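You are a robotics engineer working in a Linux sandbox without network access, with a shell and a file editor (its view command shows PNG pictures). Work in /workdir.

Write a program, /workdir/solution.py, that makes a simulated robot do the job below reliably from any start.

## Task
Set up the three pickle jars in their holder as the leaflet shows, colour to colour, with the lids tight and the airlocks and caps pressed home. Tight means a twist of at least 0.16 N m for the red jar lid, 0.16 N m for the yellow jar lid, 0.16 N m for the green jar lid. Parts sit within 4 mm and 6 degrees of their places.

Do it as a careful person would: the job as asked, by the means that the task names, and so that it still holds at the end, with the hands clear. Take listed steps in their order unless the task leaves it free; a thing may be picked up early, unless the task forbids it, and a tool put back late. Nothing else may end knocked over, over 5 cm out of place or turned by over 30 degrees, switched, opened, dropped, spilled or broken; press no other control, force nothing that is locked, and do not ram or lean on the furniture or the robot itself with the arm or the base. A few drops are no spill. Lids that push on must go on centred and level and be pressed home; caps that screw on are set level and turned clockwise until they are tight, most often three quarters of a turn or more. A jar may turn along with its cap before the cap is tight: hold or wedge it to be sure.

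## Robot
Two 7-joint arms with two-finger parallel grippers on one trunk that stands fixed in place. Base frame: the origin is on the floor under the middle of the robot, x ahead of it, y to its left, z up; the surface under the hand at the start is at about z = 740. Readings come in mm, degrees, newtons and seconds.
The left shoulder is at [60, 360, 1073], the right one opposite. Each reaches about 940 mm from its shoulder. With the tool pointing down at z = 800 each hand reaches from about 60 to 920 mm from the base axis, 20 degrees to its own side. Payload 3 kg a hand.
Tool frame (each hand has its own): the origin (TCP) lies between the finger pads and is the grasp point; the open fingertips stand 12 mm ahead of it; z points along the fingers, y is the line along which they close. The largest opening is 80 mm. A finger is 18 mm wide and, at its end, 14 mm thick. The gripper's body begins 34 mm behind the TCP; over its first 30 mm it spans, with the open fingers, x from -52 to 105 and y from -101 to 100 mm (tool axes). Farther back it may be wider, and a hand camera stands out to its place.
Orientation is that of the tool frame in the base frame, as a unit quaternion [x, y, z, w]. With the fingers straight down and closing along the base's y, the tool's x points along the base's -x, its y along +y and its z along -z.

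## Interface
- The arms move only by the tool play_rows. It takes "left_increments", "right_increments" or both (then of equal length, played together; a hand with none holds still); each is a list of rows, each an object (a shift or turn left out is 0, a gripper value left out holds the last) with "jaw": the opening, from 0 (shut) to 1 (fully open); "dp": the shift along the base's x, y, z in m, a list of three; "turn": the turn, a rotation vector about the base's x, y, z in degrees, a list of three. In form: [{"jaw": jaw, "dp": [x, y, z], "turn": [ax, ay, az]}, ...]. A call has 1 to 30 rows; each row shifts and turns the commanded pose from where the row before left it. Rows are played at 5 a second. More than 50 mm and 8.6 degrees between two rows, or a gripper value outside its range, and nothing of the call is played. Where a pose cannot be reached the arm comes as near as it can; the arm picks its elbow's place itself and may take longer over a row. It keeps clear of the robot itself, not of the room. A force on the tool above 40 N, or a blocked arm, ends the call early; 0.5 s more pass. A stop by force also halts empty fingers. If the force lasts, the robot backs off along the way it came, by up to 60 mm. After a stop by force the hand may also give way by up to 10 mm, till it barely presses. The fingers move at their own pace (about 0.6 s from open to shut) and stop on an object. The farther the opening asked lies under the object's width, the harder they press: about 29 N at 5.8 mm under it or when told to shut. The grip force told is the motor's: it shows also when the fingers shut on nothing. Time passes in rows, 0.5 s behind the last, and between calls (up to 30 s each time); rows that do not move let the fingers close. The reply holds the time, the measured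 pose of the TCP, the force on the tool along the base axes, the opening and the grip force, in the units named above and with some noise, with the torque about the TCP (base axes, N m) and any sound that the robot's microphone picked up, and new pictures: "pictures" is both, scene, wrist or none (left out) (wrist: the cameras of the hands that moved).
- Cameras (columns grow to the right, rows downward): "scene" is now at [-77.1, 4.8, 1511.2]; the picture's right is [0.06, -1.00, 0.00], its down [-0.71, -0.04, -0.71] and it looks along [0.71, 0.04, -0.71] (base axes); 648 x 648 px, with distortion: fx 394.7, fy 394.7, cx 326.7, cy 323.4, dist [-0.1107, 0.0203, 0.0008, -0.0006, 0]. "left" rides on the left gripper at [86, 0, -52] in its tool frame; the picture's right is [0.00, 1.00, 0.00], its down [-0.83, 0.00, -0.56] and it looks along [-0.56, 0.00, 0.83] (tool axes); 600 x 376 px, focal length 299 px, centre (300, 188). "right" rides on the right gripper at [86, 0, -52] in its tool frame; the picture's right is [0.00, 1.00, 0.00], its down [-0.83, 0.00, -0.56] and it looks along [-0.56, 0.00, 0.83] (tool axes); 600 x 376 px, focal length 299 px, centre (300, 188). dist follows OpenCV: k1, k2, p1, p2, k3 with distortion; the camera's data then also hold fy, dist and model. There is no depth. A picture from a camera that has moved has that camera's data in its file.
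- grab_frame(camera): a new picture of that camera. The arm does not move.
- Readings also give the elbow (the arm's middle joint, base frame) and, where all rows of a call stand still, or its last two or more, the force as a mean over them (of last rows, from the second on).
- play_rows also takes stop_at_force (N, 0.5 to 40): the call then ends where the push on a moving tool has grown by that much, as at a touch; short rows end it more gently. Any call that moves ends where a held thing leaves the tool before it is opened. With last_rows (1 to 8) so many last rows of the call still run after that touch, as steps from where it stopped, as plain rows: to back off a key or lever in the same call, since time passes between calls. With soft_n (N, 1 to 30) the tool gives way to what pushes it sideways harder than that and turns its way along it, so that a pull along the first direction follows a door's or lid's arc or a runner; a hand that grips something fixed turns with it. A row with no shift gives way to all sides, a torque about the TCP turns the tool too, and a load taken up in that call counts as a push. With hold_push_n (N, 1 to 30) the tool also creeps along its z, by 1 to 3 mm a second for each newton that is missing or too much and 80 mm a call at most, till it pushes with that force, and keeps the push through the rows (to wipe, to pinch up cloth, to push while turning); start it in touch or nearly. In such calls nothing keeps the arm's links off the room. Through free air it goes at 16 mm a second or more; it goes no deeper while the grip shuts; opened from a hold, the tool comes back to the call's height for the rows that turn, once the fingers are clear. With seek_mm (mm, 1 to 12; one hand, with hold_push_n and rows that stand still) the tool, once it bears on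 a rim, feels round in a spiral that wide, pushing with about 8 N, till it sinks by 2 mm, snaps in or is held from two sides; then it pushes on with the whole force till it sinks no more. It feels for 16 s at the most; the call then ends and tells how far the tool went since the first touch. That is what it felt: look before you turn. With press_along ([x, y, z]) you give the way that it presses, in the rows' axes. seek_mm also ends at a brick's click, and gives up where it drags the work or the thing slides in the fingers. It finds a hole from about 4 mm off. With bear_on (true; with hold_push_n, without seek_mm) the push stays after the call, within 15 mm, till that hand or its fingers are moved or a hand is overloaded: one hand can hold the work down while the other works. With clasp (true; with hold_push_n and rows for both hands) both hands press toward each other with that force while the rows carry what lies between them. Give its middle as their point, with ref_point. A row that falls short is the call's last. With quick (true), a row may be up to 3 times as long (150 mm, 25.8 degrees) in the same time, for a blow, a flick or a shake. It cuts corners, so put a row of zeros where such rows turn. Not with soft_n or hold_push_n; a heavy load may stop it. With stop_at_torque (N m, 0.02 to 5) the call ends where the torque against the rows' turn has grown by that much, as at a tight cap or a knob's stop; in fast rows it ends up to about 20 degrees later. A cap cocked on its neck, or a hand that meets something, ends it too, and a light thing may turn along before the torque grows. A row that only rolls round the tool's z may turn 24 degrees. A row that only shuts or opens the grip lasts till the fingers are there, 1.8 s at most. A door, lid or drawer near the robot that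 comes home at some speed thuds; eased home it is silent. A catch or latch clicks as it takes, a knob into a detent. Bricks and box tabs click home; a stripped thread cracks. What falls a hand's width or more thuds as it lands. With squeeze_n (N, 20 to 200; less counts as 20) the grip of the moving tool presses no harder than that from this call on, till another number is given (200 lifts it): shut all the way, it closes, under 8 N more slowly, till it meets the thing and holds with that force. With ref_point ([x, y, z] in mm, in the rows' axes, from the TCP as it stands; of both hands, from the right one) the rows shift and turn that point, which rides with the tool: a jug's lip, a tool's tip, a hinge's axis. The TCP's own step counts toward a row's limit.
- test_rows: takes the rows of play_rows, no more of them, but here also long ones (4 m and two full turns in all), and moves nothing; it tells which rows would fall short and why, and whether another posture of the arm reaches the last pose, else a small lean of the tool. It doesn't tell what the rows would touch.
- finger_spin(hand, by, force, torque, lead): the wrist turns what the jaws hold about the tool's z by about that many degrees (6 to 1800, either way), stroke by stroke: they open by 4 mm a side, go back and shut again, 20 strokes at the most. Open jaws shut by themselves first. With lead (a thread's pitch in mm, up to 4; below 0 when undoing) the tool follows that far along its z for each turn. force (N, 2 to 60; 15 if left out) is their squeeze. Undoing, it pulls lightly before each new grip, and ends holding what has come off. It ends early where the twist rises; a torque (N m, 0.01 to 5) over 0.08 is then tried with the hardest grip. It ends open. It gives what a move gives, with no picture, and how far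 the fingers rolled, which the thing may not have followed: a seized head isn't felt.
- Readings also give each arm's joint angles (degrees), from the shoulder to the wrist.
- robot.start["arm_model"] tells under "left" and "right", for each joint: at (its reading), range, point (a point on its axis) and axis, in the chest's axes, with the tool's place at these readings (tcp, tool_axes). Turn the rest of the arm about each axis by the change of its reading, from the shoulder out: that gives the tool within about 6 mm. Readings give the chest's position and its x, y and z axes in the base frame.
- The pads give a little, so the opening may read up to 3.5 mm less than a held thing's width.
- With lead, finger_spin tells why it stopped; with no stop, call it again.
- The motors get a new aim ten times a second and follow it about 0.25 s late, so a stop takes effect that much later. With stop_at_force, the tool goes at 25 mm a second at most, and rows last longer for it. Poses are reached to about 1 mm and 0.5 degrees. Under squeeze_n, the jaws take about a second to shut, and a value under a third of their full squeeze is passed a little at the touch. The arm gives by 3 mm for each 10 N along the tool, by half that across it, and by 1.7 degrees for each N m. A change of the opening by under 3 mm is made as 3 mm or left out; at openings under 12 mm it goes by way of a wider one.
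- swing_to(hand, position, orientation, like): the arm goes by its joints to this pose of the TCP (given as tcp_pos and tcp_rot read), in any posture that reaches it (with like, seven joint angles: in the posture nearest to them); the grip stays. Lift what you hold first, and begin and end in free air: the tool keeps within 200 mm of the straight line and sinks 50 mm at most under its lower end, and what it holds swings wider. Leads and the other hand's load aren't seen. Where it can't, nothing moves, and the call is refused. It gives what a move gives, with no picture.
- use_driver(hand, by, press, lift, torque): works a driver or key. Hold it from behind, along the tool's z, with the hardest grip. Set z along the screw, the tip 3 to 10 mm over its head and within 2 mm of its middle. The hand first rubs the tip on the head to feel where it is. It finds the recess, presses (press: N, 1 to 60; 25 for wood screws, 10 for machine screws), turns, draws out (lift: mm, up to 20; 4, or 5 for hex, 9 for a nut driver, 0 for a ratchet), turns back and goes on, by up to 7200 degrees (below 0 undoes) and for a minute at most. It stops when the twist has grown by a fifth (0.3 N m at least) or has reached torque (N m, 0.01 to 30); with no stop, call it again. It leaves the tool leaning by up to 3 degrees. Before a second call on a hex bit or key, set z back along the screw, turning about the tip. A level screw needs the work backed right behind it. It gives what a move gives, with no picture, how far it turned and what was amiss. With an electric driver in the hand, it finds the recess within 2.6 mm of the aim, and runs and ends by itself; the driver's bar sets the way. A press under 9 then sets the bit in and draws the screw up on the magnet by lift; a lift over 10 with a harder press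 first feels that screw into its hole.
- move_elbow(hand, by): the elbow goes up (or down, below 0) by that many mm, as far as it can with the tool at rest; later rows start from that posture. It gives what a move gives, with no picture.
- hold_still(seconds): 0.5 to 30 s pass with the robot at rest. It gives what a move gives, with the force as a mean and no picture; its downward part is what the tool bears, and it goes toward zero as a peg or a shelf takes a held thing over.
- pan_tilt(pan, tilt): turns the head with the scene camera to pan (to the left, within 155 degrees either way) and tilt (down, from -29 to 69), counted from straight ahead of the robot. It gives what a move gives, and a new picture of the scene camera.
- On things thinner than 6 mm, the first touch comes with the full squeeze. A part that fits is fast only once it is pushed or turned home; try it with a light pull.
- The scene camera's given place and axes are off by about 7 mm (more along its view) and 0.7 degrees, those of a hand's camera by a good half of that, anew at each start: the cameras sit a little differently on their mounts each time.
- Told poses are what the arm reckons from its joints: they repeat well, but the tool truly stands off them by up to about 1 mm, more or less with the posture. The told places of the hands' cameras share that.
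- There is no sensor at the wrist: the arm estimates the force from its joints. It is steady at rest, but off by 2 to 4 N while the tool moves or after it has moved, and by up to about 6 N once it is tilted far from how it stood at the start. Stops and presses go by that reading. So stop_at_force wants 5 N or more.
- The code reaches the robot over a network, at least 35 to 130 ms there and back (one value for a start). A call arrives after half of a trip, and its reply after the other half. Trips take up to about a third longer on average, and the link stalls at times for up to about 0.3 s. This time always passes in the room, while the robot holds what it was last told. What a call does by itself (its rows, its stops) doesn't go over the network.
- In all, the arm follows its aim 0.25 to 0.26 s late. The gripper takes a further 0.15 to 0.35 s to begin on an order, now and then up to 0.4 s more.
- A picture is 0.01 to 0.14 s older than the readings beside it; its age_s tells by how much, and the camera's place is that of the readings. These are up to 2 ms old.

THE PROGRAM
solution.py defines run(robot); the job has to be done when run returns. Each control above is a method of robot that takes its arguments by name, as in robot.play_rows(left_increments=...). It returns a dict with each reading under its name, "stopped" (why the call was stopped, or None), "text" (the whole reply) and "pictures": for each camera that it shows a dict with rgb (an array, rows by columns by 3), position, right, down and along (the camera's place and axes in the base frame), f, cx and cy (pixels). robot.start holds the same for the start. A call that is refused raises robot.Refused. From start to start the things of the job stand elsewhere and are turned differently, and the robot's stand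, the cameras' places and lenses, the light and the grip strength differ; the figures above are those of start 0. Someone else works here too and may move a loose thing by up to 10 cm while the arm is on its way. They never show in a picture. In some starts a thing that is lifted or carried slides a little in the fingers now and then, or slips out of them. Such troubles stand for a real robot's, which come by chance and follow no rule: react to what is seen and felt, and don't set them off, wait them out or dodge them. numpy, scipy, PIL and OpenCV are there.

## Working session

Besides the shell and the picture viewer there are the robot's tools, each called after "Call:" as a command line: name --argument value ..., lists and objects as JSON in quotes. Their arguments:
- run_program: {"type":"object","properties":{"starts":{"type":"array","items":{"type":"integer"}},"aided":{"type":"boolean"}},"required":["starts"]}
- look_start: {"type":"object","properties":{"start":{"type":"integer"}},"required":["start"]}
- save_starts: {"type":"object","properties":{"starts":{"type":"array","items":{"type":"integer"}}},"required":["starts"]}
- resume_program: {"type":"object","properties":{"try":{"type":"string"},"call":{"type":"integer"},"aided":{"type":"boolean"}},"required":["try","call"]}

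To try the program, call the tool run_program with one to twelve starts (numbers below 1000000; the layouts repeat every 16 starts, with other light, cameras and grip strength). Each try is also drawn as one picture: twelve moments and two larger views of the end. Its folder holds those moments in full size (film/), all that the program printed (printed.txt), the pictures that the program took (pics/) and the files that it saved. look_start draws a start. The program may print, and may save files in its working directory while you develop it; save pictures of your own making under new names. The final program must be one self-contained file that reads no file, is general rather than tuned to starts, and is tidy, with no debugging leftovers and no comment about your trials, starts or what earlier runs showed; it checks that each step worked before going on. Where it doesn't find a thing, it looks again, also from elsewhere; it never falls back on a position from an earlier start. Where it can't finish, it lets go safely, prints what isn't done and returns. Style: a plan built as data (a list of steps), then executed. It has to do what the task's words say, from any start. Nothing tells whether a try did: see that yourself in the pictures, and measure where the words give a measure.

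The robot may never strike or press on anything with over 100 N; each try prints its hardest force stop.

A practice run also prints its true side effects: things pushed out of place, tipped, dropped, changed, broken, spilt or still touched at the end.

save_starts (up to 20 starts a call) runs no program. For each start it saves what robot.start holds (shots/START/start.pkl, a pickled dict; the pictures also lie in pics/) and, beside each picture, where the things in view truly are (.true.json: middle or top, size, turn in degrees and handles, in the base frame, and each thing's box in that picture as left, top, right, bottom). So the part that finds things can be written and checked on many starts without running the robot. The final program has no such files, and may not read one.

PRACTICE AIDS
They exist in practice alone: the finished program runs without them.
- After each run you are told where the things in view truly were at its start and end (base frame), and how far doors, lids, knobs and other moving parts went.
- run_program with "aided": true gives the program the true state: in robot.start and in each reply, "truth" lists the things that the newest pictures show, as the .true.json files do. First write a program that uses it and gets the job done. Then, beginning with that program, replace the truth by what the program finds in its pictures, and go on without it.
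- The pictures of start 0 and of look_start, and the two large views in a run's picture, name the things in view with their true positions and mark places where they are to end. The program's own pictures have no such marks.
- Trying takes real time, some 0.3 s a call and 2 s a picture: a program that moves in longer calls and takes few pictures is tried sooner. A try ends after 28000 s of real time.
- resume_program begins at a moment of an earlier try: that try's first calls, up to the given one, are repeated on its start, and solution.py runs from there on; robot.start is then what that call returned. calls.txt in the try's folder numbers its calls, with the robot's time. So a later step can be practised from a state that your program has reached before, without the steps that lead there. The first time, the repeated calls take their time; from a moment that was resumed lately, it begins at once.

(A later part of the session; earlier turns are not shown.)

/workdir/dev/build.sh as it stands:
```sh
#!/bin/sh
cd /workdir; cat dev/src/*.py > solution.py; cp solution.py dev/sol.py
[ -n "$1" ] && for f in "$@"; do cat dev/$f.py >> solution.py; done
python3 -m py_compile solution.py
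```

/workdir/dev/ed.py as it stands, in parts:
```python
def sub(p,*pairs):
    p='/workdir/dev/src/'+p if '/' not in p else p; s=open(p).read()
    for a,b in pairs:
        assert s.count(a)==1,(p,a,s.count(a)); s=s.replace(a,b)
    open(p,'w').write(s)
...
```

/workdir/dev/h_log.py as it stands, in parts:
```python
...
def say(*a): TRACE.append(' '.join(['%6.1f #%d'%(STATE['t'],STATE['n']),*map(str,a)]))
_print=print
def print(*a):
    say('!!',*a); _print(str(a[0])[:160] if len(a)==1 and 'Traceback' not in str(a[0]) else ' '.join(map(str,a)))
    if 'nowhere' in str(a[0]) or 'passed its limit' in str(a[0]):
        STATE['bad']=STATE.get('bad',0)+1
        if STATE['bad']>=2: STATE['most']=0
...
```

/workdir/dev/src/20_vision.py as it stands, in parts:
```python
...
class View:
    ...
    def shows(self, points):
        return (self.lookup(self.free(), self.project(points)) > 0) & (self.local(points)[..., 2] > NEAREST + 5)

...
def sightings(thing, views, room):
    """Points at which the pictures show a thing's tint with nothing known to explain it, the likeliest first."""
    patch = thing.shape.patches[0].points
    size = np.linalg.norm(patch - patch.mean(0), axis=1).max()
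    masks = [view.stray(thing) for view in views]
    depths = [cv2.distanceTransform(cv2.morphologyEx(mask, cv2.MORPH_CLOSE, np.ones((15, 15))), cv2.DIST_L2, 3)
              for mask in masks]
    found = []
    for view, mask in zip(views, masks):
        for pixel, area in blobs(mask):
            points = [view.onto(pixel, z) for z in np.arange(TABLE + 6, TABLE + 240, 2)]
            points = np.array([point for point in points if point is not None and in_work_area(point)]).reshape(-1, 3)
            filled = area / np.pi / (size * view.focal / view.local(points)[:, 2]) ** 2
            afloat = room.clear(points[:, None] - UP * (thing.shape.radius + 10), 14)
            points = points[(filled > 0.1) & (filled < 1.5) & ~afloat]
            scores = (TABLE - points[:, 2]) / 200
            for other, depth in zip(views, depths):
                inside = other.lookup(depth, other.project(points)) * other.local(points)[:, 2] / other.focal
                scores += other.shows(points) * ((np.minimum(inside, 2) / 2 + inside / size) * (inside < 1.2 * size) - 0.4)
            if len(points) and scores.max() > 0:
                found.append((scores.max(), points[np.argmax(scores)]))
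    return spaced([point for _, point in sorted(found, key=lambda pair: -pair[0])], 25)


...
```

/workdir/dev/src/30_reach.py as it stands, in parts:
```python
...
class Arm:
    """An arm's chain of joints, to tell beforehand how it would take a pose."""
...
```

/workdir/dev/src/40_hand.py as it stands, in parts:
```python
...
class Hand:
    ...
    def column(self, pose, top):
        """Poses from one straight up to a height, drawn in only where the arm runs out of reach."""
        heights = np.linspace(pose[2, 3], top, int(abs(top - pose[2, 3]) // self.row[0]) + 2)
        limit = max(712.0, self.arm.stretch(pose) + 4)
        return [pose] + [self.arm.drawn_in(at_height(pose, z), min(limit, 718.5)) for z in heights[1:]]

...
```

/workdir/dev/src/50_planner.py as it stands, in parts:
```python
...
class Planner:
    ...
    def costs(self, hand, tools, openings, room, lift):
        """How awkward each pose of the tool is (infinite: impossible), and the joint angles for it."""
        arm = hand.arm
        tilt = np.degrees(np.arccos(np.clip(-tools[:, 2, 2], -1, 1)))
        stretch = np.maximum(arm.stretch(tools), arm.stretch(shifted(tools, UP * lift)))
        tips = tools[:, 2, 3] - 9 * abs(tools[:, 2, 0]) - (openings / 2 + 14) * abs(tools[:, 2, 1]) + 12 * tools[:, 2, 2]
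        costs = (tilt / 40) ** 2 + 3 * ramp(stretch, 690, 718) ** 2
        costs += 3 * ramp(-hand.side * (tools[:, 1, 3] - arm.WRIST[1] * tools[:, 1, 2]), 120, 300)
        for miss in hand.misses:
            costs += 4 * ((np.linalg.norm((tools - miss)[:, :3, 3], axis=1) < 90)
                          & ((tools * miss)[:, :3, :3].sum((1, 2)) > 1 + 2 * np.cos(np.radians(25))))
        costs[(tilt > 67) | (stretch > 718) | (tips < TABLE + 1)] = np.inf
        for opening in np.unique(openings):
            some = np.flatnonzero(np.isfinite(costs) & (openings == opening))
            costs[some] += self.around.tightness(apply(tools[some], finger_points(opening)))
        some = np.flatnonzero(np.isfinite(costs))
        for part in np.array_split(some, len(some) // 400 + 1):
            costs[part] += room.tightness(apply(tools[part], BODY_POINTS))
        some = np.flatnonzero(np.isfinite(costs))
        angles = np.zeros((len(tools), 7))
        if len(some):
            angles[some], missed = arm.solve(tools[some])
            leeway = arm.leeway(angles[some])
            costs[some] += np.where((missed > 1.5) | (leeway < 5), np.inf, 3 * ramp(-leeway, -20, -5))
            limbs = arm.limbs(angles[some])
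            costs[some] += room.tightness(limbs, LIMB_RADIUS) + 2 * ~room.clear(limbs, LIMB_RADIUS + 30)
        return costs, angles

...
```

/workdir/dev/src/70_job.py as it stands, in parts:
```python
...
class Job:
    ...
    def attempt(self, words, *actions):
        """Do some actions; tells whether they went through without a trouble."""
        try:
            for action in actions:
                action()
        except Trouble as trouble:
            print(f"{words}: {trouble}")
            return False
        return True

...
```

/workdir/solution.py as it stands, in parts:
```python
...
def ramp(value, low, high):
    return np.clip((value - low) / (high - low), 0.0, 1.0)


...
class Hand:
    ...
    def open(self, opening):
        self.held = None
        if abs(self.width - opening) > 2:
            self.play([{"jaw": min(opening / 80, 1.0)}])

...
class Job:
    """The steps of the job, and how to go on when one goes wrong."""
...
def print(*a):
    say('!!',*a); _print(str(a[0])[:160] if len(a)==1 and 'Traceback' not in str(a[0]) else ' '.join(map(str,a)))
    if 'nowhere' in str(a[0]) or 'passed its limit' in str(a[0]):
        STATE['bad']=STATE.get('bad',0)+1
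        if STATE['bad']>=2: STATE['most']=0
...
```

```bash
cd /workdir
sh dev/build.sh; awk 'length>120{print FILENAME": "FNR": "length}' dev/src/*.py; python3 - <<'E'
import ast,re,collections
s=open('/workdir/solution.py').read(); t=ast.parse(s)
words=collections.Counter(re.findall(r'[A-Za-z_]\w*',s))
names=set()
for n in ast.walk(t):
    if isinstance(n,(ast.FunctionDef,ast.ClassDef)): names.add(n.name)
    elif isinstance(n,ast.Name) and isinstance(n.ctx,ast.Store): names.add(n.id)
    elif isinstance(n,ast.alias): names.add(n.asname or n.name)
    elif isinstance(n,ast.Attribute) and isinstance(n.ctx,ast.Store): names.add(n.attr)
print('once:',[n for n in names if words[n]==1])
for f in ast.walk(t):
    if isinstance(f,ast.FunctionDef):
        st={n.id for n in ast.walk(f) if isinstance(n,ast.Name) and isinstance(n.ctx,ast.Store)}|{a.arg for a in f.args.args}
        ld={n.id for n in ast.walk(f) if isinstance(n,ast.Name) and isinstance(n.ctx,ast.Load)}
        u=st-ld-{'_','self'}
        if u: print(f.name,u)
E
cat dev/src/30_reach.py; sed -n 296,310p dev/src/20_vision.py
```

```text
dev/src/20_vision.py: 477: 123
dev/src/50_planner.py: 142: 121
once: ['run', 'LONGEST', '__post_init__']


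# ---------------------------------------------------------------- reach and room

class Arm:
    """An arm's chain of joints, to tell beforehand how it would take a pose."""

    LONGEST = 719.4                # from the shoulder to the wrist
    WRIST = (88.0, 207.0)          # from the wrist to the TCP: across the tool and along it

    def __init__(self, start, hand):
        model, chest = start["arm_model"][hand], np.array(start["chest axes"], float)
        self.at = np.radians(model["at"])
        self.low, self.high = np.radians(model["range"]).T
        self.points = np.array(model["point"]) @ chest + start["chest position"]
        self.axes = np.array(model["axis"]) @ chest
        self.axes /= np.linalg.norm(self.axes, axis=1)[:, None]
        self.crosses = np.array([np.cross(np.eye(3), axis) for axis in self.axes])
        self.tool = pose_of(np.array(model["tcp"]) @ chest + start["chest position"],
                            Rotation.from_matrix((np.array(model["tool_axes"]) @ chest).T).as_matrix())
        self.shoulder = self.points[0]

    def chain(self, angles):
        """For rows of joint angles: the tool's poses, and the joints' points and axes."""
        turn, shift = np.tile(np.eye(3), (len(angles), 1, 1)), np.zeros((len(angles), 3))
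        points, axes = [], []
        for point, axis, cross, by in zip(self.points, self.axes, self.crosses, (angles - self.at).T):
            points.append(turn @ point + shift)
            axes.append(turn @ axis)
            by = by[:, None, None]
            turn = turn @ (np.eye(3) + np.sin(by) * cross + (1 - np.cos(by)) * (cross @ cross))
            shift = points[-1] - turn @ point
        poses = np.tile(np.eye(4), (len(angles), 1, 1))
        poses[:, :3, :3], poses[:, :3, 3] = turn, shift
        return poses @ self.tool, np.stack(points, 1), np.stack(axes, 1)

    def solve(self, poses, steps=40):
        """Joint angles with the elbow up for these poses, and by how many mm each is missed."""
        angles = np.tile(np.radians([0.0, 20, 0, 90, 0, 60, 0]), (len(poses), 1))
        away = poses[:, :3, 3] - self.shoulder
        angles[:, 0] = np.sign(self.axes[0, 2]) * np.arctan2(away[:, 1], away[:, 0])
        tools, _, axes = self.chain(angles)
        roll = np.swapaxes(tools[:, :3, :3], 1, 2) @ poses[:, :3, :3]
        angles[:, 6] = (np.arctan2(roll[:, 1, 0] - roll[:, 0, 1], roll[:, 0, 0] + roll[:, 1, 1])
                        * np.sign((axes[:, 6] * tools[:, :3, 2]).sum(1)))
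        low, high = self.low.copy(), self.high.copy()
        low[3], low[6], high[6] = np.radians(28), -np.inf, np.inf
        for step in range(steps):
            tools, points, axes = self.chain(angles)
            turns = Rotation.from_matrix(poses[:, :3, :3] @ np.swapaxes(tools[:, :3, :3], 1, 2))
            errors = np.c_[(poses - tools)[:, :3, 3] / 300, turns.as_rotvec()]
            effects = np.concatenate([np.cross(axes, tools[:, None, :3, 3] - points) / 300, axes], 2)
            jacobians = np.swapaxes(effects, 1, 2)
            inward = np.maximum(low + 0.35 - angles, 0) - np.maximum(angles - high + 0.35, 0)
            wish = 0.6 * inward * [1, 1, 1, 0, 1, 1, 0] - angles * [0, 0, 0.15, 0, 0.02, 0, 0]
            wish = wish[..., None] * (step < steps - 8)
            change = (wish + effects @ np.linalg.solve(jacobians @ effects + 2e-4 * np.eye(6),
                                                       errors[..., None] - jacobians @ wish))[..., 0]
            change *= 0.3 / np.maximum(abs(change).max(1, keepdims=True), 0.3)
            angles = np.clip(angles + change, low, high)
        middle = (self.low[6] + self.high[6]) / 2
        angles[:, 6] = middle + np.radians(wrapped(np.degrees(angles[:, 6] - middle)))
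        return angles, 300 * np.linalg.norm(errors, axis=1)

    def leeway(self, angles):
        """How many degrees the joints are from their nearest limit."""
        return np.degrees(np.minimum(angles - self.low, self.high - angles).min(-1))

    def stretch(self, poses):
        """The least distance from the shoulder to the wrist that these poses need."""
        axis = poses[..., :3, 2]
        flange = poses[..., :3, 3] - self.WRIST[1] * axis - self.shoulder
        across = np.linalg.norm(np.cross(flange, axis), axis=-1)
        return np.hypot(across - self.WRIST[0], (flange * axis).sum(-1))

    def drawn_in(self, pose, stretch=705.0):
        """The pose, brought nearer to the shoulder as far as it takes to reach it."""
        inward = (self.shoulder - pose[:3, 3]) * [1, 1, 0]
        poses = shifted(pose, np.linspace(0, 0.5, 150)[:, None] * inward)
        return poses[np.argmax(self.stretch(poses) <= stretch)]

    def limbs(self, angles):
        """The middles of balls that hold the wrist and the forearm, which bulges inward."""
        _, points, axes = self.chain(angles)
        wrist, flange = points[:, 4], points[:, 6]
        back = axes[:, 4] * np.sign(self.axes[4] @ (self.points[3] - self.points[4]))
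        inward = axes[:, 5] * -np.sign(self.axes[5, 1] * self.shoulder[1])
        places = [*product(range(0, 360, 50), [0]), (0, 76), (50, 72), (100, 60), (150, 50)]
        return np.stack([flange] + [wrist + a * back + b * inward for a, b in places], 1)


LIMB_RADIUS = 52
BODY_POINTS = np.concatenate([shell(*box, 12 if box[2][1] > -100 else 20) for box in HAND_BODY])


def finger_points(opening):
    return np.concatenate([shell(*box, 9) for box in finger_boxes(opening)])


class Room:
    """A map of how high the things reach: what clears it can also come and go straight down."""

    CELL = 2.0
    CORNER = np.array([100.0, -800.0])
    SIZE = (580, 830)

    def __init__(self, things):
        heights = np.zeros(self.SIZE, np.float32)
        for thing in things:
            if thing.pose is not None:
                points = thing.points
                np.maximum.at(heights, self.cells(points), points[:, 2])
        self.maps = {None: cv2.morphologyEx(heights, cv2.MORPH_CLOSE, np.ones((7, 7)))}

    def cells(self, points):
        index = np.rint((points[..., :2] - self.CORNER) / self.CELL).astype(int)
        return tuple(np.clip(index[..., k], 0, self.SIZE[k] - 1) for k in (0, 1))

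    def heights(self, margin):
        """The map with every thing grown by the margin."""
        if margin not in self.maps:
            cells = round(margin / self.CELL)
            square = round(0.41 * cells)
            grown = cv2.dilate(self.maps[None], np.ones((2 * square + 1,) * 2))
            grown = cv2.dilate(grown, cv2.getStructuringElement(cv2.MORPH_CROSS, (3, 3)),
                               iterations=cells - square)
            self.maps[margin] = np.maximum(grown + margin, TABLE + 1)
        return self.maps[margin]

    def clear(self, points, margin):
        """Whether each set of points stays off the table, and off the things by the margin."""
        return (points[..., 2] >= self.heights(margin)[self.cells(points)]).all(-1)

    def tightness(self, points, radius=0):
        """A cost for each set of points that grows as it nears a thing; infinite at a touch."""
        return sum(np.where(self.clear(points, radius + margin), 0.0, cost)
                   for margin, cost in ((2, np.inf), (6, 3.0), (14, 1.0)))
    """Whether a thing shows at its pose."""
    return in_sight(thing, view) and agreement(thing, view)[0] > least


def motion_rows(points, slopes, about):
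    """How the edge errors change with a shift (mm) and a turn (degrees) in the axes of a pose."""
    levers = np.radians(np.cross(points - about[:3, 3], slopes))
    return np.c_[slopes @ about[:3, :3], levers @ about[:3, :3]]


def small_move(change):
    return pose_of(change[:3], Rotation.from_rotvec(change[3:], degrees=True).as_matrix())


# How freely a fit may shift (x, y, z) and turn (about x, y, z) a thing.
```

```bash
cd /workdir/dev; cat > /tmp/e.py <<'E'
import sys; sys.path.insert(0,'/workdir/dev')
from ed import *
sub('30_reach.py',('''    LONGEST = 719.4                # from the shoulder to the wrist
''','''    LONGEST = 718.0                # the most that is asked of it from the shoulder to the wrist
'''))
sub('40_hand.py',('min(limit, 718.5)','min(limit, Arm.LONGEST + 0.5)'))
sub('50_planner.py',('ramp(stretch, 690, 718)','ramp(stretch, 690, arm.LONGEST)'),('(stretch > 718)','(stretch > arm.LONGEST)'),
('''        tips = tools[:, 2, 3] - 9 * abs(tools[:, 2, 0]) - (openings / 2 + 14) * abs(tools[:, 2, 1]) + 12 * tools[:, 2, 2]
''','''        across, closing, ahead, height = tools[:, 2].T
        tips = height - 9 * abs(across) - (openings / 2 + 14) * abs(closing) + 12 * ahead
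'''))
sub('20_vision.py',('''                scores += other.shows(points) * ((np.minimum(inside, 2) / 2 + inside / size) * (inside < 1.2 * size) - 0.4)
''','''                support = (np.minimum(inside, 2) / 2 + inside / size) * (inside < 1.2 * size)
                scores += other.shows(points) * (support - 0.4)
'''))
sub('70_job.py',('''        """Do some actions; tells whether they went through without a trouble."""''','''        """Do some actions; tells whether they went through. Whatever goes wrong is reported."""'''),
('''        except Trouble as trouble:
            print(f"{words}: {trouble}")
            return False''','''        except Exception as trouble:
            print(f"{words}: {trouble}")
            return False'''))
sub('/workdir/dev/h_log.py',('''def print(*a):
''','''def print(*a):
    import sys
    if sys.exc_info()[0] and issubclass(sys.exc_info()[0],Exception) and sys.exc_info()[0] is not Trouble: say('BUG',traceback.format_exc()[-900:]); _print('BUG')
'''))
E
python3 /tmp/e.py; cd ..; sh dev/build.sh; cp solution.py dev/bak/solution_c9_plain.py; sh dev/build.sh h_log; python3 -c "import solution"; awk 'length>120{print FILENAME": "FNR": "length}' dev/src/*.py
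```

```text
(no output)
```

Call:
run_program --starts '[2000,2001,2002,2003,2004,2005,2006,2007]'

```text
start 2000: the program ran to its end; ended at 1032 s after 578 calls; force stops 0; side effects: none; picture: runs/036_start2000/film.png
truly, at the start (base frame, mm): oak jar holder middle [564.0, -9.0, 757.0], turned -170.0 degrees; red label jar middle [814.0, 361.0, 799.0], turned 54.0 degrees; glass weight middle [557.0, 517.0, 753.0], turned 91.0 degrees; yellow label jar middle [742.0, 121.0, 799.0], turned 92.0 degrees; glass weight middle [714.0, 252.0, 753.0], turned -163.0 degrees; green label jar middle [696.0, 344.0, 799.0], turned -75.0 degrees; glass weight middle [549.0, 225.0, 753.0], turned 53.0 degrees; red jar lid middle [694.0, -164.0, 750.0], turned 144.0 degrees; red airlock middle [561.0, -368.0, 756.0], turned -78.0 degrees; red airlock cap middle [443.0, -212.0, 746.0], turned -82.0 degrees; yellow jar lid middle [542.0, -145.0, 750.0], turned 28.0 degrees; yellow airlock middle [899.0, -361.0, 756.0], turned -48.0 degrees; yellow airlock cap middle [805.0, -38.0, 746.0], turned 82.0 degrees; green jar lid middle [601.0, -298.0, 750.0], turned 46.0 degrees; green airlock middle [716.0, -424.0, 756.0], turned 118.0 degrees; green airlock cap middle [777.0, 37.0, 746.0], turned 180.0 degrees
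truly, at the end (base frame, mm): oak jar holder middle [564.0, -10.0, 757.0], turned -170.0 degrees; red label jar middle [657.0, 6.0, 808.0], turned 11.0 degrees; yellow label jar middle [563.0, -10.0, 808.0], turned 101.0 degrees; glass weight middle [658.0, 5.0, 846.0], turned 180.0 degrees; green label jar middle [470.0, -26.0, 808.0], turned -80.0 degrees; glass weight middle [563.0, -10.0, 846.0], turned 33.0 degrees; red jar lid middle [657.0, 6.0, 865.0], turned 65.0 degrees; red airlock middle [657.0, 6.0, 908.0], turned -149.0 degrees; red airlock cap middle [657.0, 6.0, 950.0], turned -73.0 degrees; yellow jar lid middle [563.0, -10.0, 865.0], turned -55.0 degrees; yellow airlock middle [563.0, -10.0, 908.0], turned 90.0 degrees; yellow airlock cap middle [563.0, -10.0, 950.0], turned 77.0 degrees; green jar lid middle [470.0, -26.0, 865.0], turned -27.0 degrees; green airlock middle [470.0, -26.0, 908.0], turned -80.0 degrees; green airlock cap middle [470.0, -26.0, 950.0], turned 160.0 degrees
press the yellow cap onto its airlock: the yellow cap could not be lined up with its seat
All three jars are set up.
cpu 137 views 95 calls 578 t 1031.8

start 2001: the program ran to its end; ended at 960 s after 518 calls; force stops 0; side effects: none; picture: runs/036_start2001/film.png
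truly, at the start (base frame, mm): oak jar holder middle [679.0, -27.0, 757.0], turned -87.0 degrees; red label jar middle [545.0, 32.0, 799.0], turned 29.0 degrees; glass weight middle [694.0, 350.0, 753.0], turned 136.0 degrees; yellow label jar middle [475.0, 363.0, 799.0], turned 4.0 degrees; glass weight middle [792.0, 140.0, 753.0], turned -53.0 degrees; green label jar middle [650.0, 198.0, 799.0], turned 124.0 degrees; glass weight middle [394.0, 206.0, 753.0], turned 50.0 degrees; red jar lid middle [467.0, -258.0, 750.0], turned -105.0 degrees; red airlock middle [686.0, -479.0, 756.0], turned -52.0 degrees; red airlock cap middle [520.0, -164.0, 746.0], turned -71.0 degrees; yellow jar lid middle [693.0, -264.0, 750.0], turned -179.0 degrees; yellow airlock middle [529.0, -445.0, 756.0], turned -22.0 degrees; yellow airlock cap middle [659.0, -346.0, 746.0], turned -9.0 degrees; green jar lid middle [585.0, -245.0, 750.0], turned 87.0 degrees; green airlock middle [787.0, -16.0, 756.0], turned -77.0 degrees; green airlock cap middle [805.0, -124.0, 746.0], turned -82.0 degrees
truly, at the end (base frame, mm): oak jar holder middle [678.0, -27.0, 757.0], turned -87.0 degrees; red label jar middle [674.0, 68.0, 808.0], turned 3.0 degrees; glass weight middle [674.0, 68.0, 846.0], turned 110.0 degrees; yellow label jar middle [679.0, -27.0, 808.0], turned -86.0 degrees; glass weight middle [678.0, -26.0, 846.0], turned -53.0 degrees; green label jar middle [683.0, -122.0, 808.0], turned 92.0 degrees; glass weight middle [683.0, -122.0, 846.0], turned -18.0 degrees; red jar lid middle [674.0, 68.0, 865.0], turned -177.0 degrees; red airlock middle [674.0, 68.0, 908.0], turned -150.0 degrees; red airlock cap middle [674.0, 68.0, 950.0], turned -53.0 degrees;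 yellow jar lid middle [679.0, -27.0, 865.0], turned 100.0 degrees; yellow airlock middle [679.0, -27.0, 908.0], turned -41.0 degrees; yellow airlock cap middle [679.0, -27.0, 950.0], turned 24.0 degrees; green jar lid middle [683.0, -122.0, 865.0], turned -1.0 degrees; green airlock middle [683.0, -122.0, 908.0], turned -133.0 degrees; green airlock cap middle [683.0, -122.0, 950.0], turned -80.0 degrees
All three jars are set up.
cpu 152 views 86 calls 518 t 960.1

start 2002: the program ran to its end; ended at 867 s after 488 calls; force stops 0; side effects: none; picture: runs/036_start2002/film.png
truly, at the start (base frame, mm): oak jar holder middle [690.0, 70.0, 757.0], turned -90.0 degrees; red label jar middle [823.0, 425.0, 799.0], turned -125.0 degrees; glass weight middle [538.0, 193.0, 753.0], turned 75.0 degrees; yellow label jar middle [686.0, 295.0, 799.0], turned -175.0 degrees; glass weight middle [428.0, 200.0, 753.0], turned -2.0 degrees; green label jar middle [644.0, 423.0, 799.0], turned -20.0 degrees; glass weight middle [560.0, 99.0, 753.0], turned 52.0 degrees; red jar lid middle [711.0, -413.0, 750.0], turned -10.0 degrees; red airlock middle [716.0, -220.0, 756.0], turned -67.0 degrees; red airlock cap middle [915.0, -208.0, 746.0], turned 69.0 degrees; yellow jar lid middle [548.0, -129.0, 750.0], turned -144.0 degrees; yellow airlock middle [798.0, -409.0, 756.0], turned -110.0 degrees; yellow airlock cap middle [596.0, -317.0, 746.0], turned -2.0 degrees; green jar lid middle [509.0, -326.0, 750.0], turned -81.0 degrees; green airlock middle [811.0, 71.0, 756.0], turned -36.0 degrees; green airlock cap middle [503.0, -5.0, 746.0], turned -10.0 degrees
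truly, at the end (base frame, mm): oak jar holder middle [690.0, 70.0, 757.0], turned -90.0 degrees; red label jar middle [690.0, 165.0, 808.0], turned 180.0 degrees; glass weight middle [689.0, 165.0, 846.0], turned 75.0 degrees; yellow label jar middle [690.0, 71.0, 808.0], turned -180.0 degrees; glass weight middle [690.0, -24.0, 846.0], turned -24.0 degrees; green label jar middle [690.0, -25.0, 808.0], turned -89.0 degrees; glass weight middle [689.0, 70.0, 846.0], turned 38.0 degrees; red jar lid middle [690.0, 165.0, 865.0], turned -56.0 degrees; red airlock middle [690.0, 165.0, 908.0], turned 177.0 degrees; red airlock cap middle [690.0, 165.0, 950.0], turned 84.0 degrees; yellow jar lid middle [690.0, 71.0, 865.0], turned 141.0 degrees; yellow airlock middle [690.0, 71.0, 908.0], turned 179.0 degrees; yellow airlock cap middle [690.0, 71.0, 950.0], turned 28.0 degrees; green jar lid middle [690.0, -25.0, 865.0], turned -140.0 degrees; green airlock middle [690.0, -25.0, 908.0], turned 179.0 degrees; green airlock cap middle [690.0, -25.0, 950.0], turned 5.0 degrees
All three jars are set up.
cpu 119 views 82 calls 488 t 867.3

start 2003: the program ran to its end; ended at 1021 s after 534 calls; force stops 0; side effects: none; picture: runs/036_start2003/film.png
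truly, at the start (base frame, mm): oak jar holder middle [767.0, 112.0, 757.0], turned 83.0 degrees; red label jar middle [878.0, 421.0, 799.0], turned 141.0 degrees; glass weight middle [739.0, 374.0, 753.0], turned -14.0 degrees; yellow label jar middle [611.0, 413.0, 799.0], turned -137.0 degrees; glass weight middle [652.0, 278.0, 753.0], turned 151.0 degrees; green label jar middle [535.0, 253.0, 799.0], turned -131.0 degrees; glass weight middle [945.0, 294.0, 753.0], turned -56.0 degrees; red jar lid middle [437.0, -135.0, 750.0], turned -29.0 degrees; red airlock middle [514.0, -344.0, 756.0], turned 8.0 degrees; red airlock cap middle [649.0, 105.0, 746.0], turned -153.0 degrees; yellow jar lid middle [510.0, 60.0, 750.0], turned -99.0 degrees; yellow airlock middle [666.0, -99.0, 756.0], turned 169.0 degrees; yellow airlock cap middle [626.0, 6.0, 746.0], turned -59.0 degrees; green jar lid middle [598.0, -229.0, 750.0], turned 53.0 degrees; green airlock middle [830.0, -132.0, 756.0], turned 95.0 degrees; green airlock cap middle [801.0, -385.0, 746.0], turned 40.0 degrees
truly, at the end (base frame, mm): oak jar holder middle [767.0, 112.0, 757.0], turned 83.0 degrees; red label jar middle [755.0, 18.0, 808.0], turned 82.0 degrees; glass weight middle [756.0, 17.0, 846.0], turned -36.0 degrees; yellow label jar middle [768.0, 112.0, 808.0], turned 174.0 degrees; glass weight middle [768.0, 112.0, 846.0], turned 141.0 degrees; green label jar middle [780.0, 206.0, 808.0], turned 174.0 degrees; glass weight middle [779.0, 207.0, 846.0], turned -146.0 degrees; red jar lid middle [755.0, 18.0, 865.0], turned -127.0 degrees; red airlock middle [755.0, 17.0, 908.0], turned -127.0 degrees; red airlock cap middle [755.0, 18.0, 950.0], turned -160.0 degrees; yellow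 jar lid middle [768.0, 112.0, 865.0], turned -164.0 degrees; yellow airlock middle [767.0, 112.0, 908.0], turned 128.0 degrees; yellow airlock cap middle [768.0, 112.0, 950.0], turned -36.0 degrees; green jar lid middle [780.0, 206.0, 865.0], turned 2.0 degrees; green airlock middle [780.0, 206.0, 908.0], turned 139.0 degrees; green airlock cap middle [780.0, 206.0, 950.0], turned 93.0 degrees
All three jars are set up.
cpu 112 views 85 calls 534 t 1020.8

start 2004: the program ran to its end; ended at 1175 s after 667 calls; force stops 1, the hardest at 40 N; side effects: none; picture: runs/036_start2004/film.png
truly, at the start (base frame, mm): oak jar holder middle [640.0, 120.0, 757.0], turned -90.0 degrees; red label jar middle [487.0, 358.0, 799.0], turned -94.0 degrees; glass weight middle [534.0, 49.0, 753.0], turned 65.0 degrees; yellow label jar middle [872.0, 457.0, 799.0], turned 121.0 degrees; glass weight middle [593.0, 338.0, 753.0], turned -160.0 degrees; green label jar middle [685.0, 358.0, 799.0], turned -9.0 degrees; glass weight middle [776.0, 79.0, 753.0], turned 3.0 degrees; red jar lid middle [579.0, -212.0, 750.0], turned -12.0 degrees; red airlock middle [780.0, -8.0, 756.0], turned -126.0 degrees; red airlock cap middle [532.0, -88.0, 746.0], turned -106.0 degrees; yellow jar lid middle [469.0, 184.0, 750.0], turned -40.0 degrees; yellow airlock middle [719.0, -13.0, 756.0], turned 55.0 degrees; yellow airlock cap middle [921.0, -183.0, 746.0], turned 111.0 degrees; green jar lid middle [408.0, -115.0, 750.0], turned 113.0 degrees; green airlock middle [719.0, -348.0, 756.0], turned -68.0 degrees; green airlock cap middle [641.0, -410.0, 746.0], turned 0.0 degrees
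truly, at the end (base frame, mm): oak jar holder middle [637.0, 124.0, 757.0], turned -91.0 degrees; red label jar middle [639.0, 218.0, 808.0], turned -91.0 degrees; glass weight middle [639.0, 218.0, 846.0], turned 88.0 degrees; yellow label jar middle [636.0, 124.0, 808.0], turned 89.0 degrees; glass weight middle [633.0, 29.0, 846.0], turned -130.0 degrees; green label jar middle [634.0, 29.0, 808.0], turned 0.0 degrees; glass weight middle [637.0, 125.0, 846.0], turned -5.0 degrees; red jar lid middle [639.0, 218.0, 865.0], turned -56.0 degrees; red airlock middle [639.0, 219.0, 908.0], turned 46.0 degrees; red airlock cap middle [639.0, 218.0, 950.0], turned -92.0 degrees; yellow jar lid middle [636.0, 124.0, 865.0], turned -131.0 degrees; yellow airlock middle [636.0, 124.0, 908.0], turned -166.0 degrees; yellow airlock cap middle [636.0, 124.0, 950.0], turned 155.0 degrees; green jar lid middle [634.0, 29.0, 865.0], turned 22.0 degrees; green airlock middle [634.0, 29.0, 908.0], turned -47.0 degrees; green airlock cap middle [634.0, 29.0, 950.0], turned 28.0 degrees
put a weight into the yellow jar: the fingers did not close on the yellow weight as they should
press the red airlock into its lid: the red airlock slipped out of the fingers
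All three jars are set up.
cpu 175 views 110 calls 667 t 1174.8

start 2005: the program ran to its end; ended at 825 s after 459 calls; force stops 0; side effects: none; picture: runs/036_start2005/film.png
truly, at the start (base frame, mm): oak jar holder middle [690.0, 70.0, 757.0], turned -90.0 degrees; red label jar middle [515.0, 127.0, 799.0], turned 164.0 degrees; glass weight middle [591.0, 343.0, 753.0], turned -51.0 degrees; yellow label jar middle [944.0, 412.0, 799.0], turned -80.0 degrees; glass weight middle [672.0, 387.0, 753.0], turned 144.0 degrees; green label jar middle [775.0, 287.0, 799.0], turned -147.0 degrees; glass weight middle [812.0, 114.0, 753.0], turned 164.0 degrees; red jar lid middle [464.0, -139.0, 750.0], turned -56.0 degrees; red airlock middle [555.0, -22.0, 756.0], turned 125.0 degrees; red airlock cap middle [648.0, 261.0, 746.0], turned -164.0 degrees; yellow jar lid middle [596.0, -149.0, 750.0], turned 87.0 degrees; yellow airlock middle [783.0, -380.0, 756.0], turned -87.0 degrees; yellow airlock cap middle [715.0, -362.0, 746.0], turned 101.0 degrees; green jar lid middle [658.0, -244.0, 750.0], turned -110.0 degrees; green airlock middle [561.0, -255.0, 756.0], turned -115.0 degrees; green airlock cap middle [628.0, -383.0, 746.0], turned 57.0 degrees
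truly, at the end (base frame, mm): oak jar holder middle [690.0, 70.0, 757.0], turned -90.0 degrees; red label jar middle [690.0, 165.0, 808.0], turned -180.0 degrees; glass weight middle [690.0, -25.0, 846.0], turned -83.0 degrees; yellow label jar middle [690.0, 70.0, 808.0], turned -89.0 degrees; glass weight middle [691.0, 166.0, 846.0], turned 132.0 degrees; green label jar middle [690.0, -25.0, 808.0], turned -179.0 degrees; glass weight middle [690.0, 69.0, 846.0], turned 159.0 degrees; red jar lid middle [690.0, 165.0, 865.0], turned -116.0 degrees; red airlock middle [690.0, 165.0, 908.0], turned -120.0 degrees; red airlock cap middle [690.0, 165.0, 950.0], turned 121.0 degrees; yellow jar lid middle [690.0, 70.0, 865.0], turned 13.0 degrees; yellow airlock middle [690.0, 70.0, 908.0], turned 179.0 degrees; yellow airlock cap middle [690.0, 70.0, 950.0], turned 116.0 degrees; green jar lid middle [690.0, -25.0, 865.0], turned 176.0 degrees; green airlock middle [690.0, -25.0, 908.0], turned -178.0 degrees; green airlock cap middle [690.0, -25.0, 950.0], turned 87.0 degrees
All three jars are set up.
cpu 108 views 77 calls 459 t 824.9

start 2006: the program ran to its end; ended at 884 s after 497 calls; force stops 0; side effects: none; picture: runs/036_start2006/film.png
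truly, at the start (base frame, mm): oak jar holder middle [781.0, 68.0, 757.0], turned -88.0 degrees; red label jar middle [467.0, 397.0, 799.0], turned -127.0 degrees; glass weight middle [665.0, 228.0, 753.0], turned -62.0 degrees; yellow label jar middle [533.0, 232.0, 799.0], turned -163.0 degrees; glass weight middle [546.0, 48.0, 753.0], turned -126.0 degrees; green label jar middle [796.0, 406.0, 799.0], turned -95.0 degrees; glass weight middle [563.0, 426.0, 753.0], turned -111.0 degrees; red jar lid middle [400.0, -126.0, 750.0], turned 137.0 degrees; red airlock middle [845.0, -339.0, 756.0], turned -102.0 degrees; red airlock cap middle [678.0, -19.0, 746.0], turned 87.0 degrees; yellow jar lid middle [611.0, -143.0, 750.0], turned 30.0 degrees; yellow airlock middle [558.0, -301.0, 756.0], turned -124.0 degrees; yellow airlock cap middle [533.0, -387.0, 746.0], turned 175.0 degrees; green jar lid middle [716.0, -211.0, 750.0], turned -89.0 degrees; green airlock middle [715.0, -330.0, 756.0], turned 68.0 degrees; green airlock cap middle [556.0, -30.0, 746.0], turned -86.0 degrees
truly, at the end (base frame, mm): oak jar holder middle [781.0, 68.0, 757.0], turned -88.0 degrees; red label jar middle [778.0, 163.0, 808.0], turned -88.0 degrees; glass weight middle [781.0, 68.0, 846.0], turned -76.0 degrees; yellow label jar middle [781.0, 67.0, 808.0], turned -177.0 degrees; glass weight middle [778.0, 162.0, 846.0], turned -114.0 degrees; green label jar middle [784.0, -28.0, 808.0], turned -87.0 degrees; glass weight middle [784.0, -28.0, 846.0], turned -138.0 degrees; red jar lid middle [778.0, 163.0, 865.0], turned 78.0 degrees; red airlock middle [778.0, 163.0, 908.0], turned 180.0 degrees; red airlock cap middle [778.0, 163.0, 950.0], turned 104.0 degrees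; yellow jar lid middle [781.0, 67.0, 865.0], turned -43.0 degrees; yellow airlock middle [781.0, 67.0, 908.0], turned -163.0 degrees; yellow airlock cap middle [781.0, 67.0, 950.0], turned 162.0 degrees; green jar lid middle [784.0, -28.0, 865.0], turned 154.0 degrees; green airlock middle [784.0, -28.0, 908.0], turned -118.0 degrees; green airlock cap middle [784.0, -28.0, 950.0], turned -100.0 degrees
screw the red lid on tight: the fingers did not close on the red lid as they should
All three jars are set up.
cpu 98 views 81 calls 497 t 883.6

start 2007: the program ran to its end; ended at 917 s after 507 calls; force stops 0; side effects: none; picture: runs/036_start2007/film.png
truly, at the start (base frame, mm): oak jar holder middle [643.0, 45.0, 757.0], turned -95.0 degrees; red label jar middle [821.0, 303.0, 799.0], turned 38.0 degrees; glass weight middle [513.0, 12.0, 753.0], turned -25.0 degrees; yellow label jar middle [512.0, 232.0, 799.0], turned 20.0 degrees; glass weight middle [430.0, 287.0, 753.0], turned 177.0 degrees; green label jar middle [650.0, 339.0, 799.0], turned -92.0 degrees; glass weight middle [633.0, 257.0, 753.0], turned 58.0 degrees; red jar lid middle [574.0, -372.0, 750.0], turned -86.0 degrees; red airlock middle [622.0, -469.0, 756.0], turned 59.0 degrees; red airlock cap middle [400.0, 12.0, 746.0], turned -163.0 degrees; yellow jar lid middle [578.0, -189.0, 750.0], turned -100.0 degrees; yellow airlock middle [464.0, -206.0, 756.0], turned -116.0 degrees; yellow airlock cap middle [450.0, -313.0, 746.0], turned -90.0 degrees; green jar lid middle [623.0, -283.0, 750.0], turned -108.0 degrees; green airlock middle [753.0, 54.0, 756.0], turned -92.0 degrees; green airlock cap middle [825.0, -337.0, 746.0], turned 74.0 degrees
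truly, at the end (base frame, mm): oak jar holder middle [643.0, 45.0, 757.0], turned -95.0 degrees; red label jar middle [651.0, 139.0, 808.0], turned -4.0 degrees; glass weight middle [651.0, 139.0, 846.0], turned -14.0 degrees; yellow label jar middle [642.0, 45.0, 808.0], turned -4.0 degrees; glass weight middle [633.0, -50.0, 846.0], turned 158.0 degrees; green label jar middle [634.0, -50.0, 808.0], turned -95.0 degrees; glass weight middle [643.0, 45.0, 846.0], turned 101.0 degrees; red jar lid middle [651.0, 139.0, 865.0], turned -135.0 degrees; red airlock middle [651.0, 139.0, 908.0], turned -126.0 degrees; red airlock cap middle [651.0, 139.0, 950.0], turned -139.0 degrees; yellow jar lid middle [642.0, 45.0, 865.0], turned 150.0 degrees; yellow airlock middle [642.0, 45.0, 908.0], turned -172.0 degrees; yellow airlock cap middle [642.0, 45.0, 950.0], turned -66.0 degrees; green jar lid middle [634.0, -50.0, 865.0], turned -172.0 degrees; green airlock middle [634.0, -50.0, 908.0], turned 174.0 degrees; green airlock cap middle [634.0, -50.0, 950.0], turned 99.0 degrees
All three jars are set up.
cpu 128 views 82 calls 507 t 917.1
```

```bash
cd /workdir
cat > dev/chk.py <<'E'
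import sys,re,glob
for f in sorted(glob.glob(f'/workdir/runs/{sys.argv[1]}*/trace.txt')):
    s=open(f).read()
    print(f.split('/')[-2],'spins',[(int(float(a)),'T' if 'torque' in b else '?') for a,b in re.findall(r"fingers rolled: ([-\d.]+)'(.*)",s)],'snaps',s.count('snap'),'pops',s.count('pop'),'thuds',s.count('thud'),'crack',s.count('crack'),'search',s.count('SEARCH'),'bug',s.count('BUG'),'tip',len(re.findall(r'feel 29.0 \w+ \S+ z 9[67]',s)))
E
python3 dev/chk.py 036; grep -n "could not be lined" -B22 runs/036_start2000/trace.txt | cut -c1-165 | grep -v "holder holder"; echo; grep -n "did not close" -B7 -A7 runs/036_start2004/trace.txt runs/036_start2006/trace.txt -h | cut -c1-190; grep -n STOP -B3 runs/036_start2004/trace.txt | cut -c1-200
```

```text
036_start2000 spins [(471, 'T'), (455, 'T'), (452, 'T')] snaps 6 pops 0 thuds 0 crack 0 search 0 bug 0 tip 1
036_start2001 spins [(448, 'T'), (456, 'T'), (452, 'T')] snaps 6 pops 0 thuds 0 crack 0 search 1 bug 0 tip 0
036_start2002 spins [(419, 'T'), (453, 'T'), (439, 'T')] snaps 6 pops 0 thuds 0 crack 0 search 0 bug 0 tip 0
036_start2003 spins [(453, 'T'), (452, 'T'), (453, 'T')] snaps 6 pops 0 thuds 0 crack 0 search 0 bug 0 tip 2
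036_start2004 spins [(402, 'T'), (452, 'T'), (448, 'T')] snaps 6 pops 0 thuds 1 crack 0 search 5 bug 0 tip 0
036_start2005 spins [(412, 'T'), (452, 'T'), (448, 'T')] snaps 6 pops 0 thuds 0 crack 0 search 0 bug 0 tip 0
036_start2006 spins [(458, 'T'), (458, 'T'), (449, 'T')] snaps 6 pops 0 thuds 0 crack 0 search 1 bug 0 tip 1
036_start2007 spins [(428, 'T'), (450, 'T'), (458, 'T')] snaps 6 pops 0 thuds 0 crack 0 search 1 bug 0 tip 2
171- 821.4 #421    lined green lid ag 0.50/109 at (469.2,-25.0,864.5) off (1.1,0.6) z 929.0
172- 824.9 #423     feel 8.0 touch (0.3,-0.3,2.5) z 928.5
173- 828.4 #424     ['heard: snap']
174- 828.4 #424     feel 29.0 touch (0.3,-0.5,26.8) z 927.3
175- 830.8 #427    seated green airlock ag 0.01/102 at (469.2,-25.0,908.0) fast True
176- 830.8 #427 STEP press the yellow cap onto its airlock
177- 830.8 #427   take yellow cap (620.6,179.7,746.5) left slant 0 skew 0 cost 0.0 
178- 848.7 #436    recheck True yellow cap ag 1.00/120 at (621.9,179.4,746.5)
179- 853.0 #438     feel 8.0 free (0.5,-0.2,-0.4) z 753.1
180- 854.7 #439     shut 37.1 38.1
181- 861.8 #445    grasp yellow cap ag 0.92/49 at (564.6,-12.1,966.3) change (-3.3,0.9,4.6) (0.1,7.8,0.0)
183- 865.3 #450    grasp yellow cap ag 0.92/49 at (564.0,-9.6,970.6) change (0.6,0.0,-1.4) (0.1,-3.2,-0.0)
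185- 866.4 #452    grasp yellow cap ag 0.72/82 at (563.1,-8.1,972.6) change (2.0,-0.3,-2.9) (0.0,-5.1,-0.0)
187- 868.3 #454    grasp yellow cap ag 0.96/48 at (563.5,-13.5,966.7) change (-2.0,0.4,3.4) (0.1,7.2,-0.1)
189- 872.7 #459    grasp yellow cap ag 0.70/81 at (563.1,-7.8,973.6) change (2.6,-0.2,-3.9) (-0.0,-6.1,-0.0)
191- 873.8 #461    grasp yellow cap ag 0.94/50 at (564.4,-15.1,964.5) change (-4.6,-0.4,6.1) (0.2,8.6,-0.1)
193: 873.8 #461 !! press the yellow cap onto its airlock: the yellow cap could not be lined up with its seat

50- 270.1 #194    shows True green jar ag 0.97/99 at (635.5,29.7,808.0)
51- 270.1 #194    seated green jar ag 0.49/99 at (634.8,29.2,808.0) fast False
52- 270.1 #194 STEP put a weight into the yellow jar
53- 270.1 #194   take yellow weight (777.0,79.3,753.5) left slant 10 skew 0 cost 2.2 
54- 276.9 #199    recheck True yellow weight ag 0.74/120 at (776.4,79.4,753.5)
55- 281.0 #201     feel 8.0 free (0.1,-0.3,-0.5) z 766.9
56- 282.4 #202     shut 0.0 30.7
57: 284.7 #204 !! put a weight into the yellow jar: the fingers did not close on the yellow weight as they should
58- 284.7 #204 STEP put a weight into the yellow jar
59- 284.7 #204    SEARCH yellow weight
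60- 327.3 #228     elbow left [305.0, 279.9, 1273.0]
61- 327.3 #229    review lost ['yellow weight', 'red airlock']
62- 327.3 #229    examine True (745.6,171.1,753.5) yellow weight ag 0.91/88 at (744.9,171.3,753.5)
63- 327.3 #229    found yellow weight (744.9,171.3,753.5) lean 0 
64- 327.3 #229    SEARCH red airlock
--
84- 352.2 #232     finger_spin ['fingers rolled: 458.0', 'strokes: 5', 'stopped: the twist at the wrist rose to the torque asked for'] [780.4, 67.0, 868.9]
85- 354.5 #235    shows True yellow lid ag 0.98/189 at (780.5,66.1,864.1)
86- 354.5 #235 STEP screw the red lid on tight
87- 354.5 #235   take red lid (398.9,-127.3,749.5) left slant 5 skew 0 cost 0.7 
88- 359.8 #239    recheck True red lid ag 0.96/190 at (398.7,-128.2,749.5)
89- 363.8 #241     feel 8.0 free (-0.3,-0.2,-0.6) z 753.6
90- 365.4 #242     shut 0.0 22.3
91: 367.7 #244 !! screw the red lid on tight: the fingers did not close on the red lid as they should
92- 367.7 #244 STEP screw the red lid on tight
93- 367.7 #244    SEARCH red lid
94- 379.6 #251     elbow right [-51.0, -433.9, 1370.9]
95- 392.9 #258     elbow right [66.0, -386.9, 1397.9]
96- 415.4 #274    review lost ['red lid']
97- 415.4 #274    examine True (381.7,-60.0,749.5) red lid ag 0.95/170 at (381.7,-59.8,749.5)
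98- 415.4 #274    found red lid (381.7,-59.8,749.5) lean 0 
99- 455.5 #313    holder holder ag 0.84/291 at (637.4,123.8,757.0)
100- 455.5 #313    lined green jar ag 0.58/99 at (636.0,29.0,808.0) off (-0.1,-1.5) z 858.1
101- 458.6 #315     feel 8.0 free (-0.3,0.4,-0.7) z 879.4
102: 459.9 #316     STOP play_rows stopped in row 1 (left hand): the force on the tool passed its limit at 40 N (the readings are from after the stop); the commanded pose is now the mea
--
178- 846.1 #479     feel 8.0 free (0.0,-0.4,-0.3) z 755.7
179- 847.8 #480     shut 31.9 42.4
180- 851.2 #483     ['heard: thud']
181: 851.2 #483     STOP play_rows stopped in row 7 (left hand): the held thing left the tool; the commanded pose is now the measured one
```

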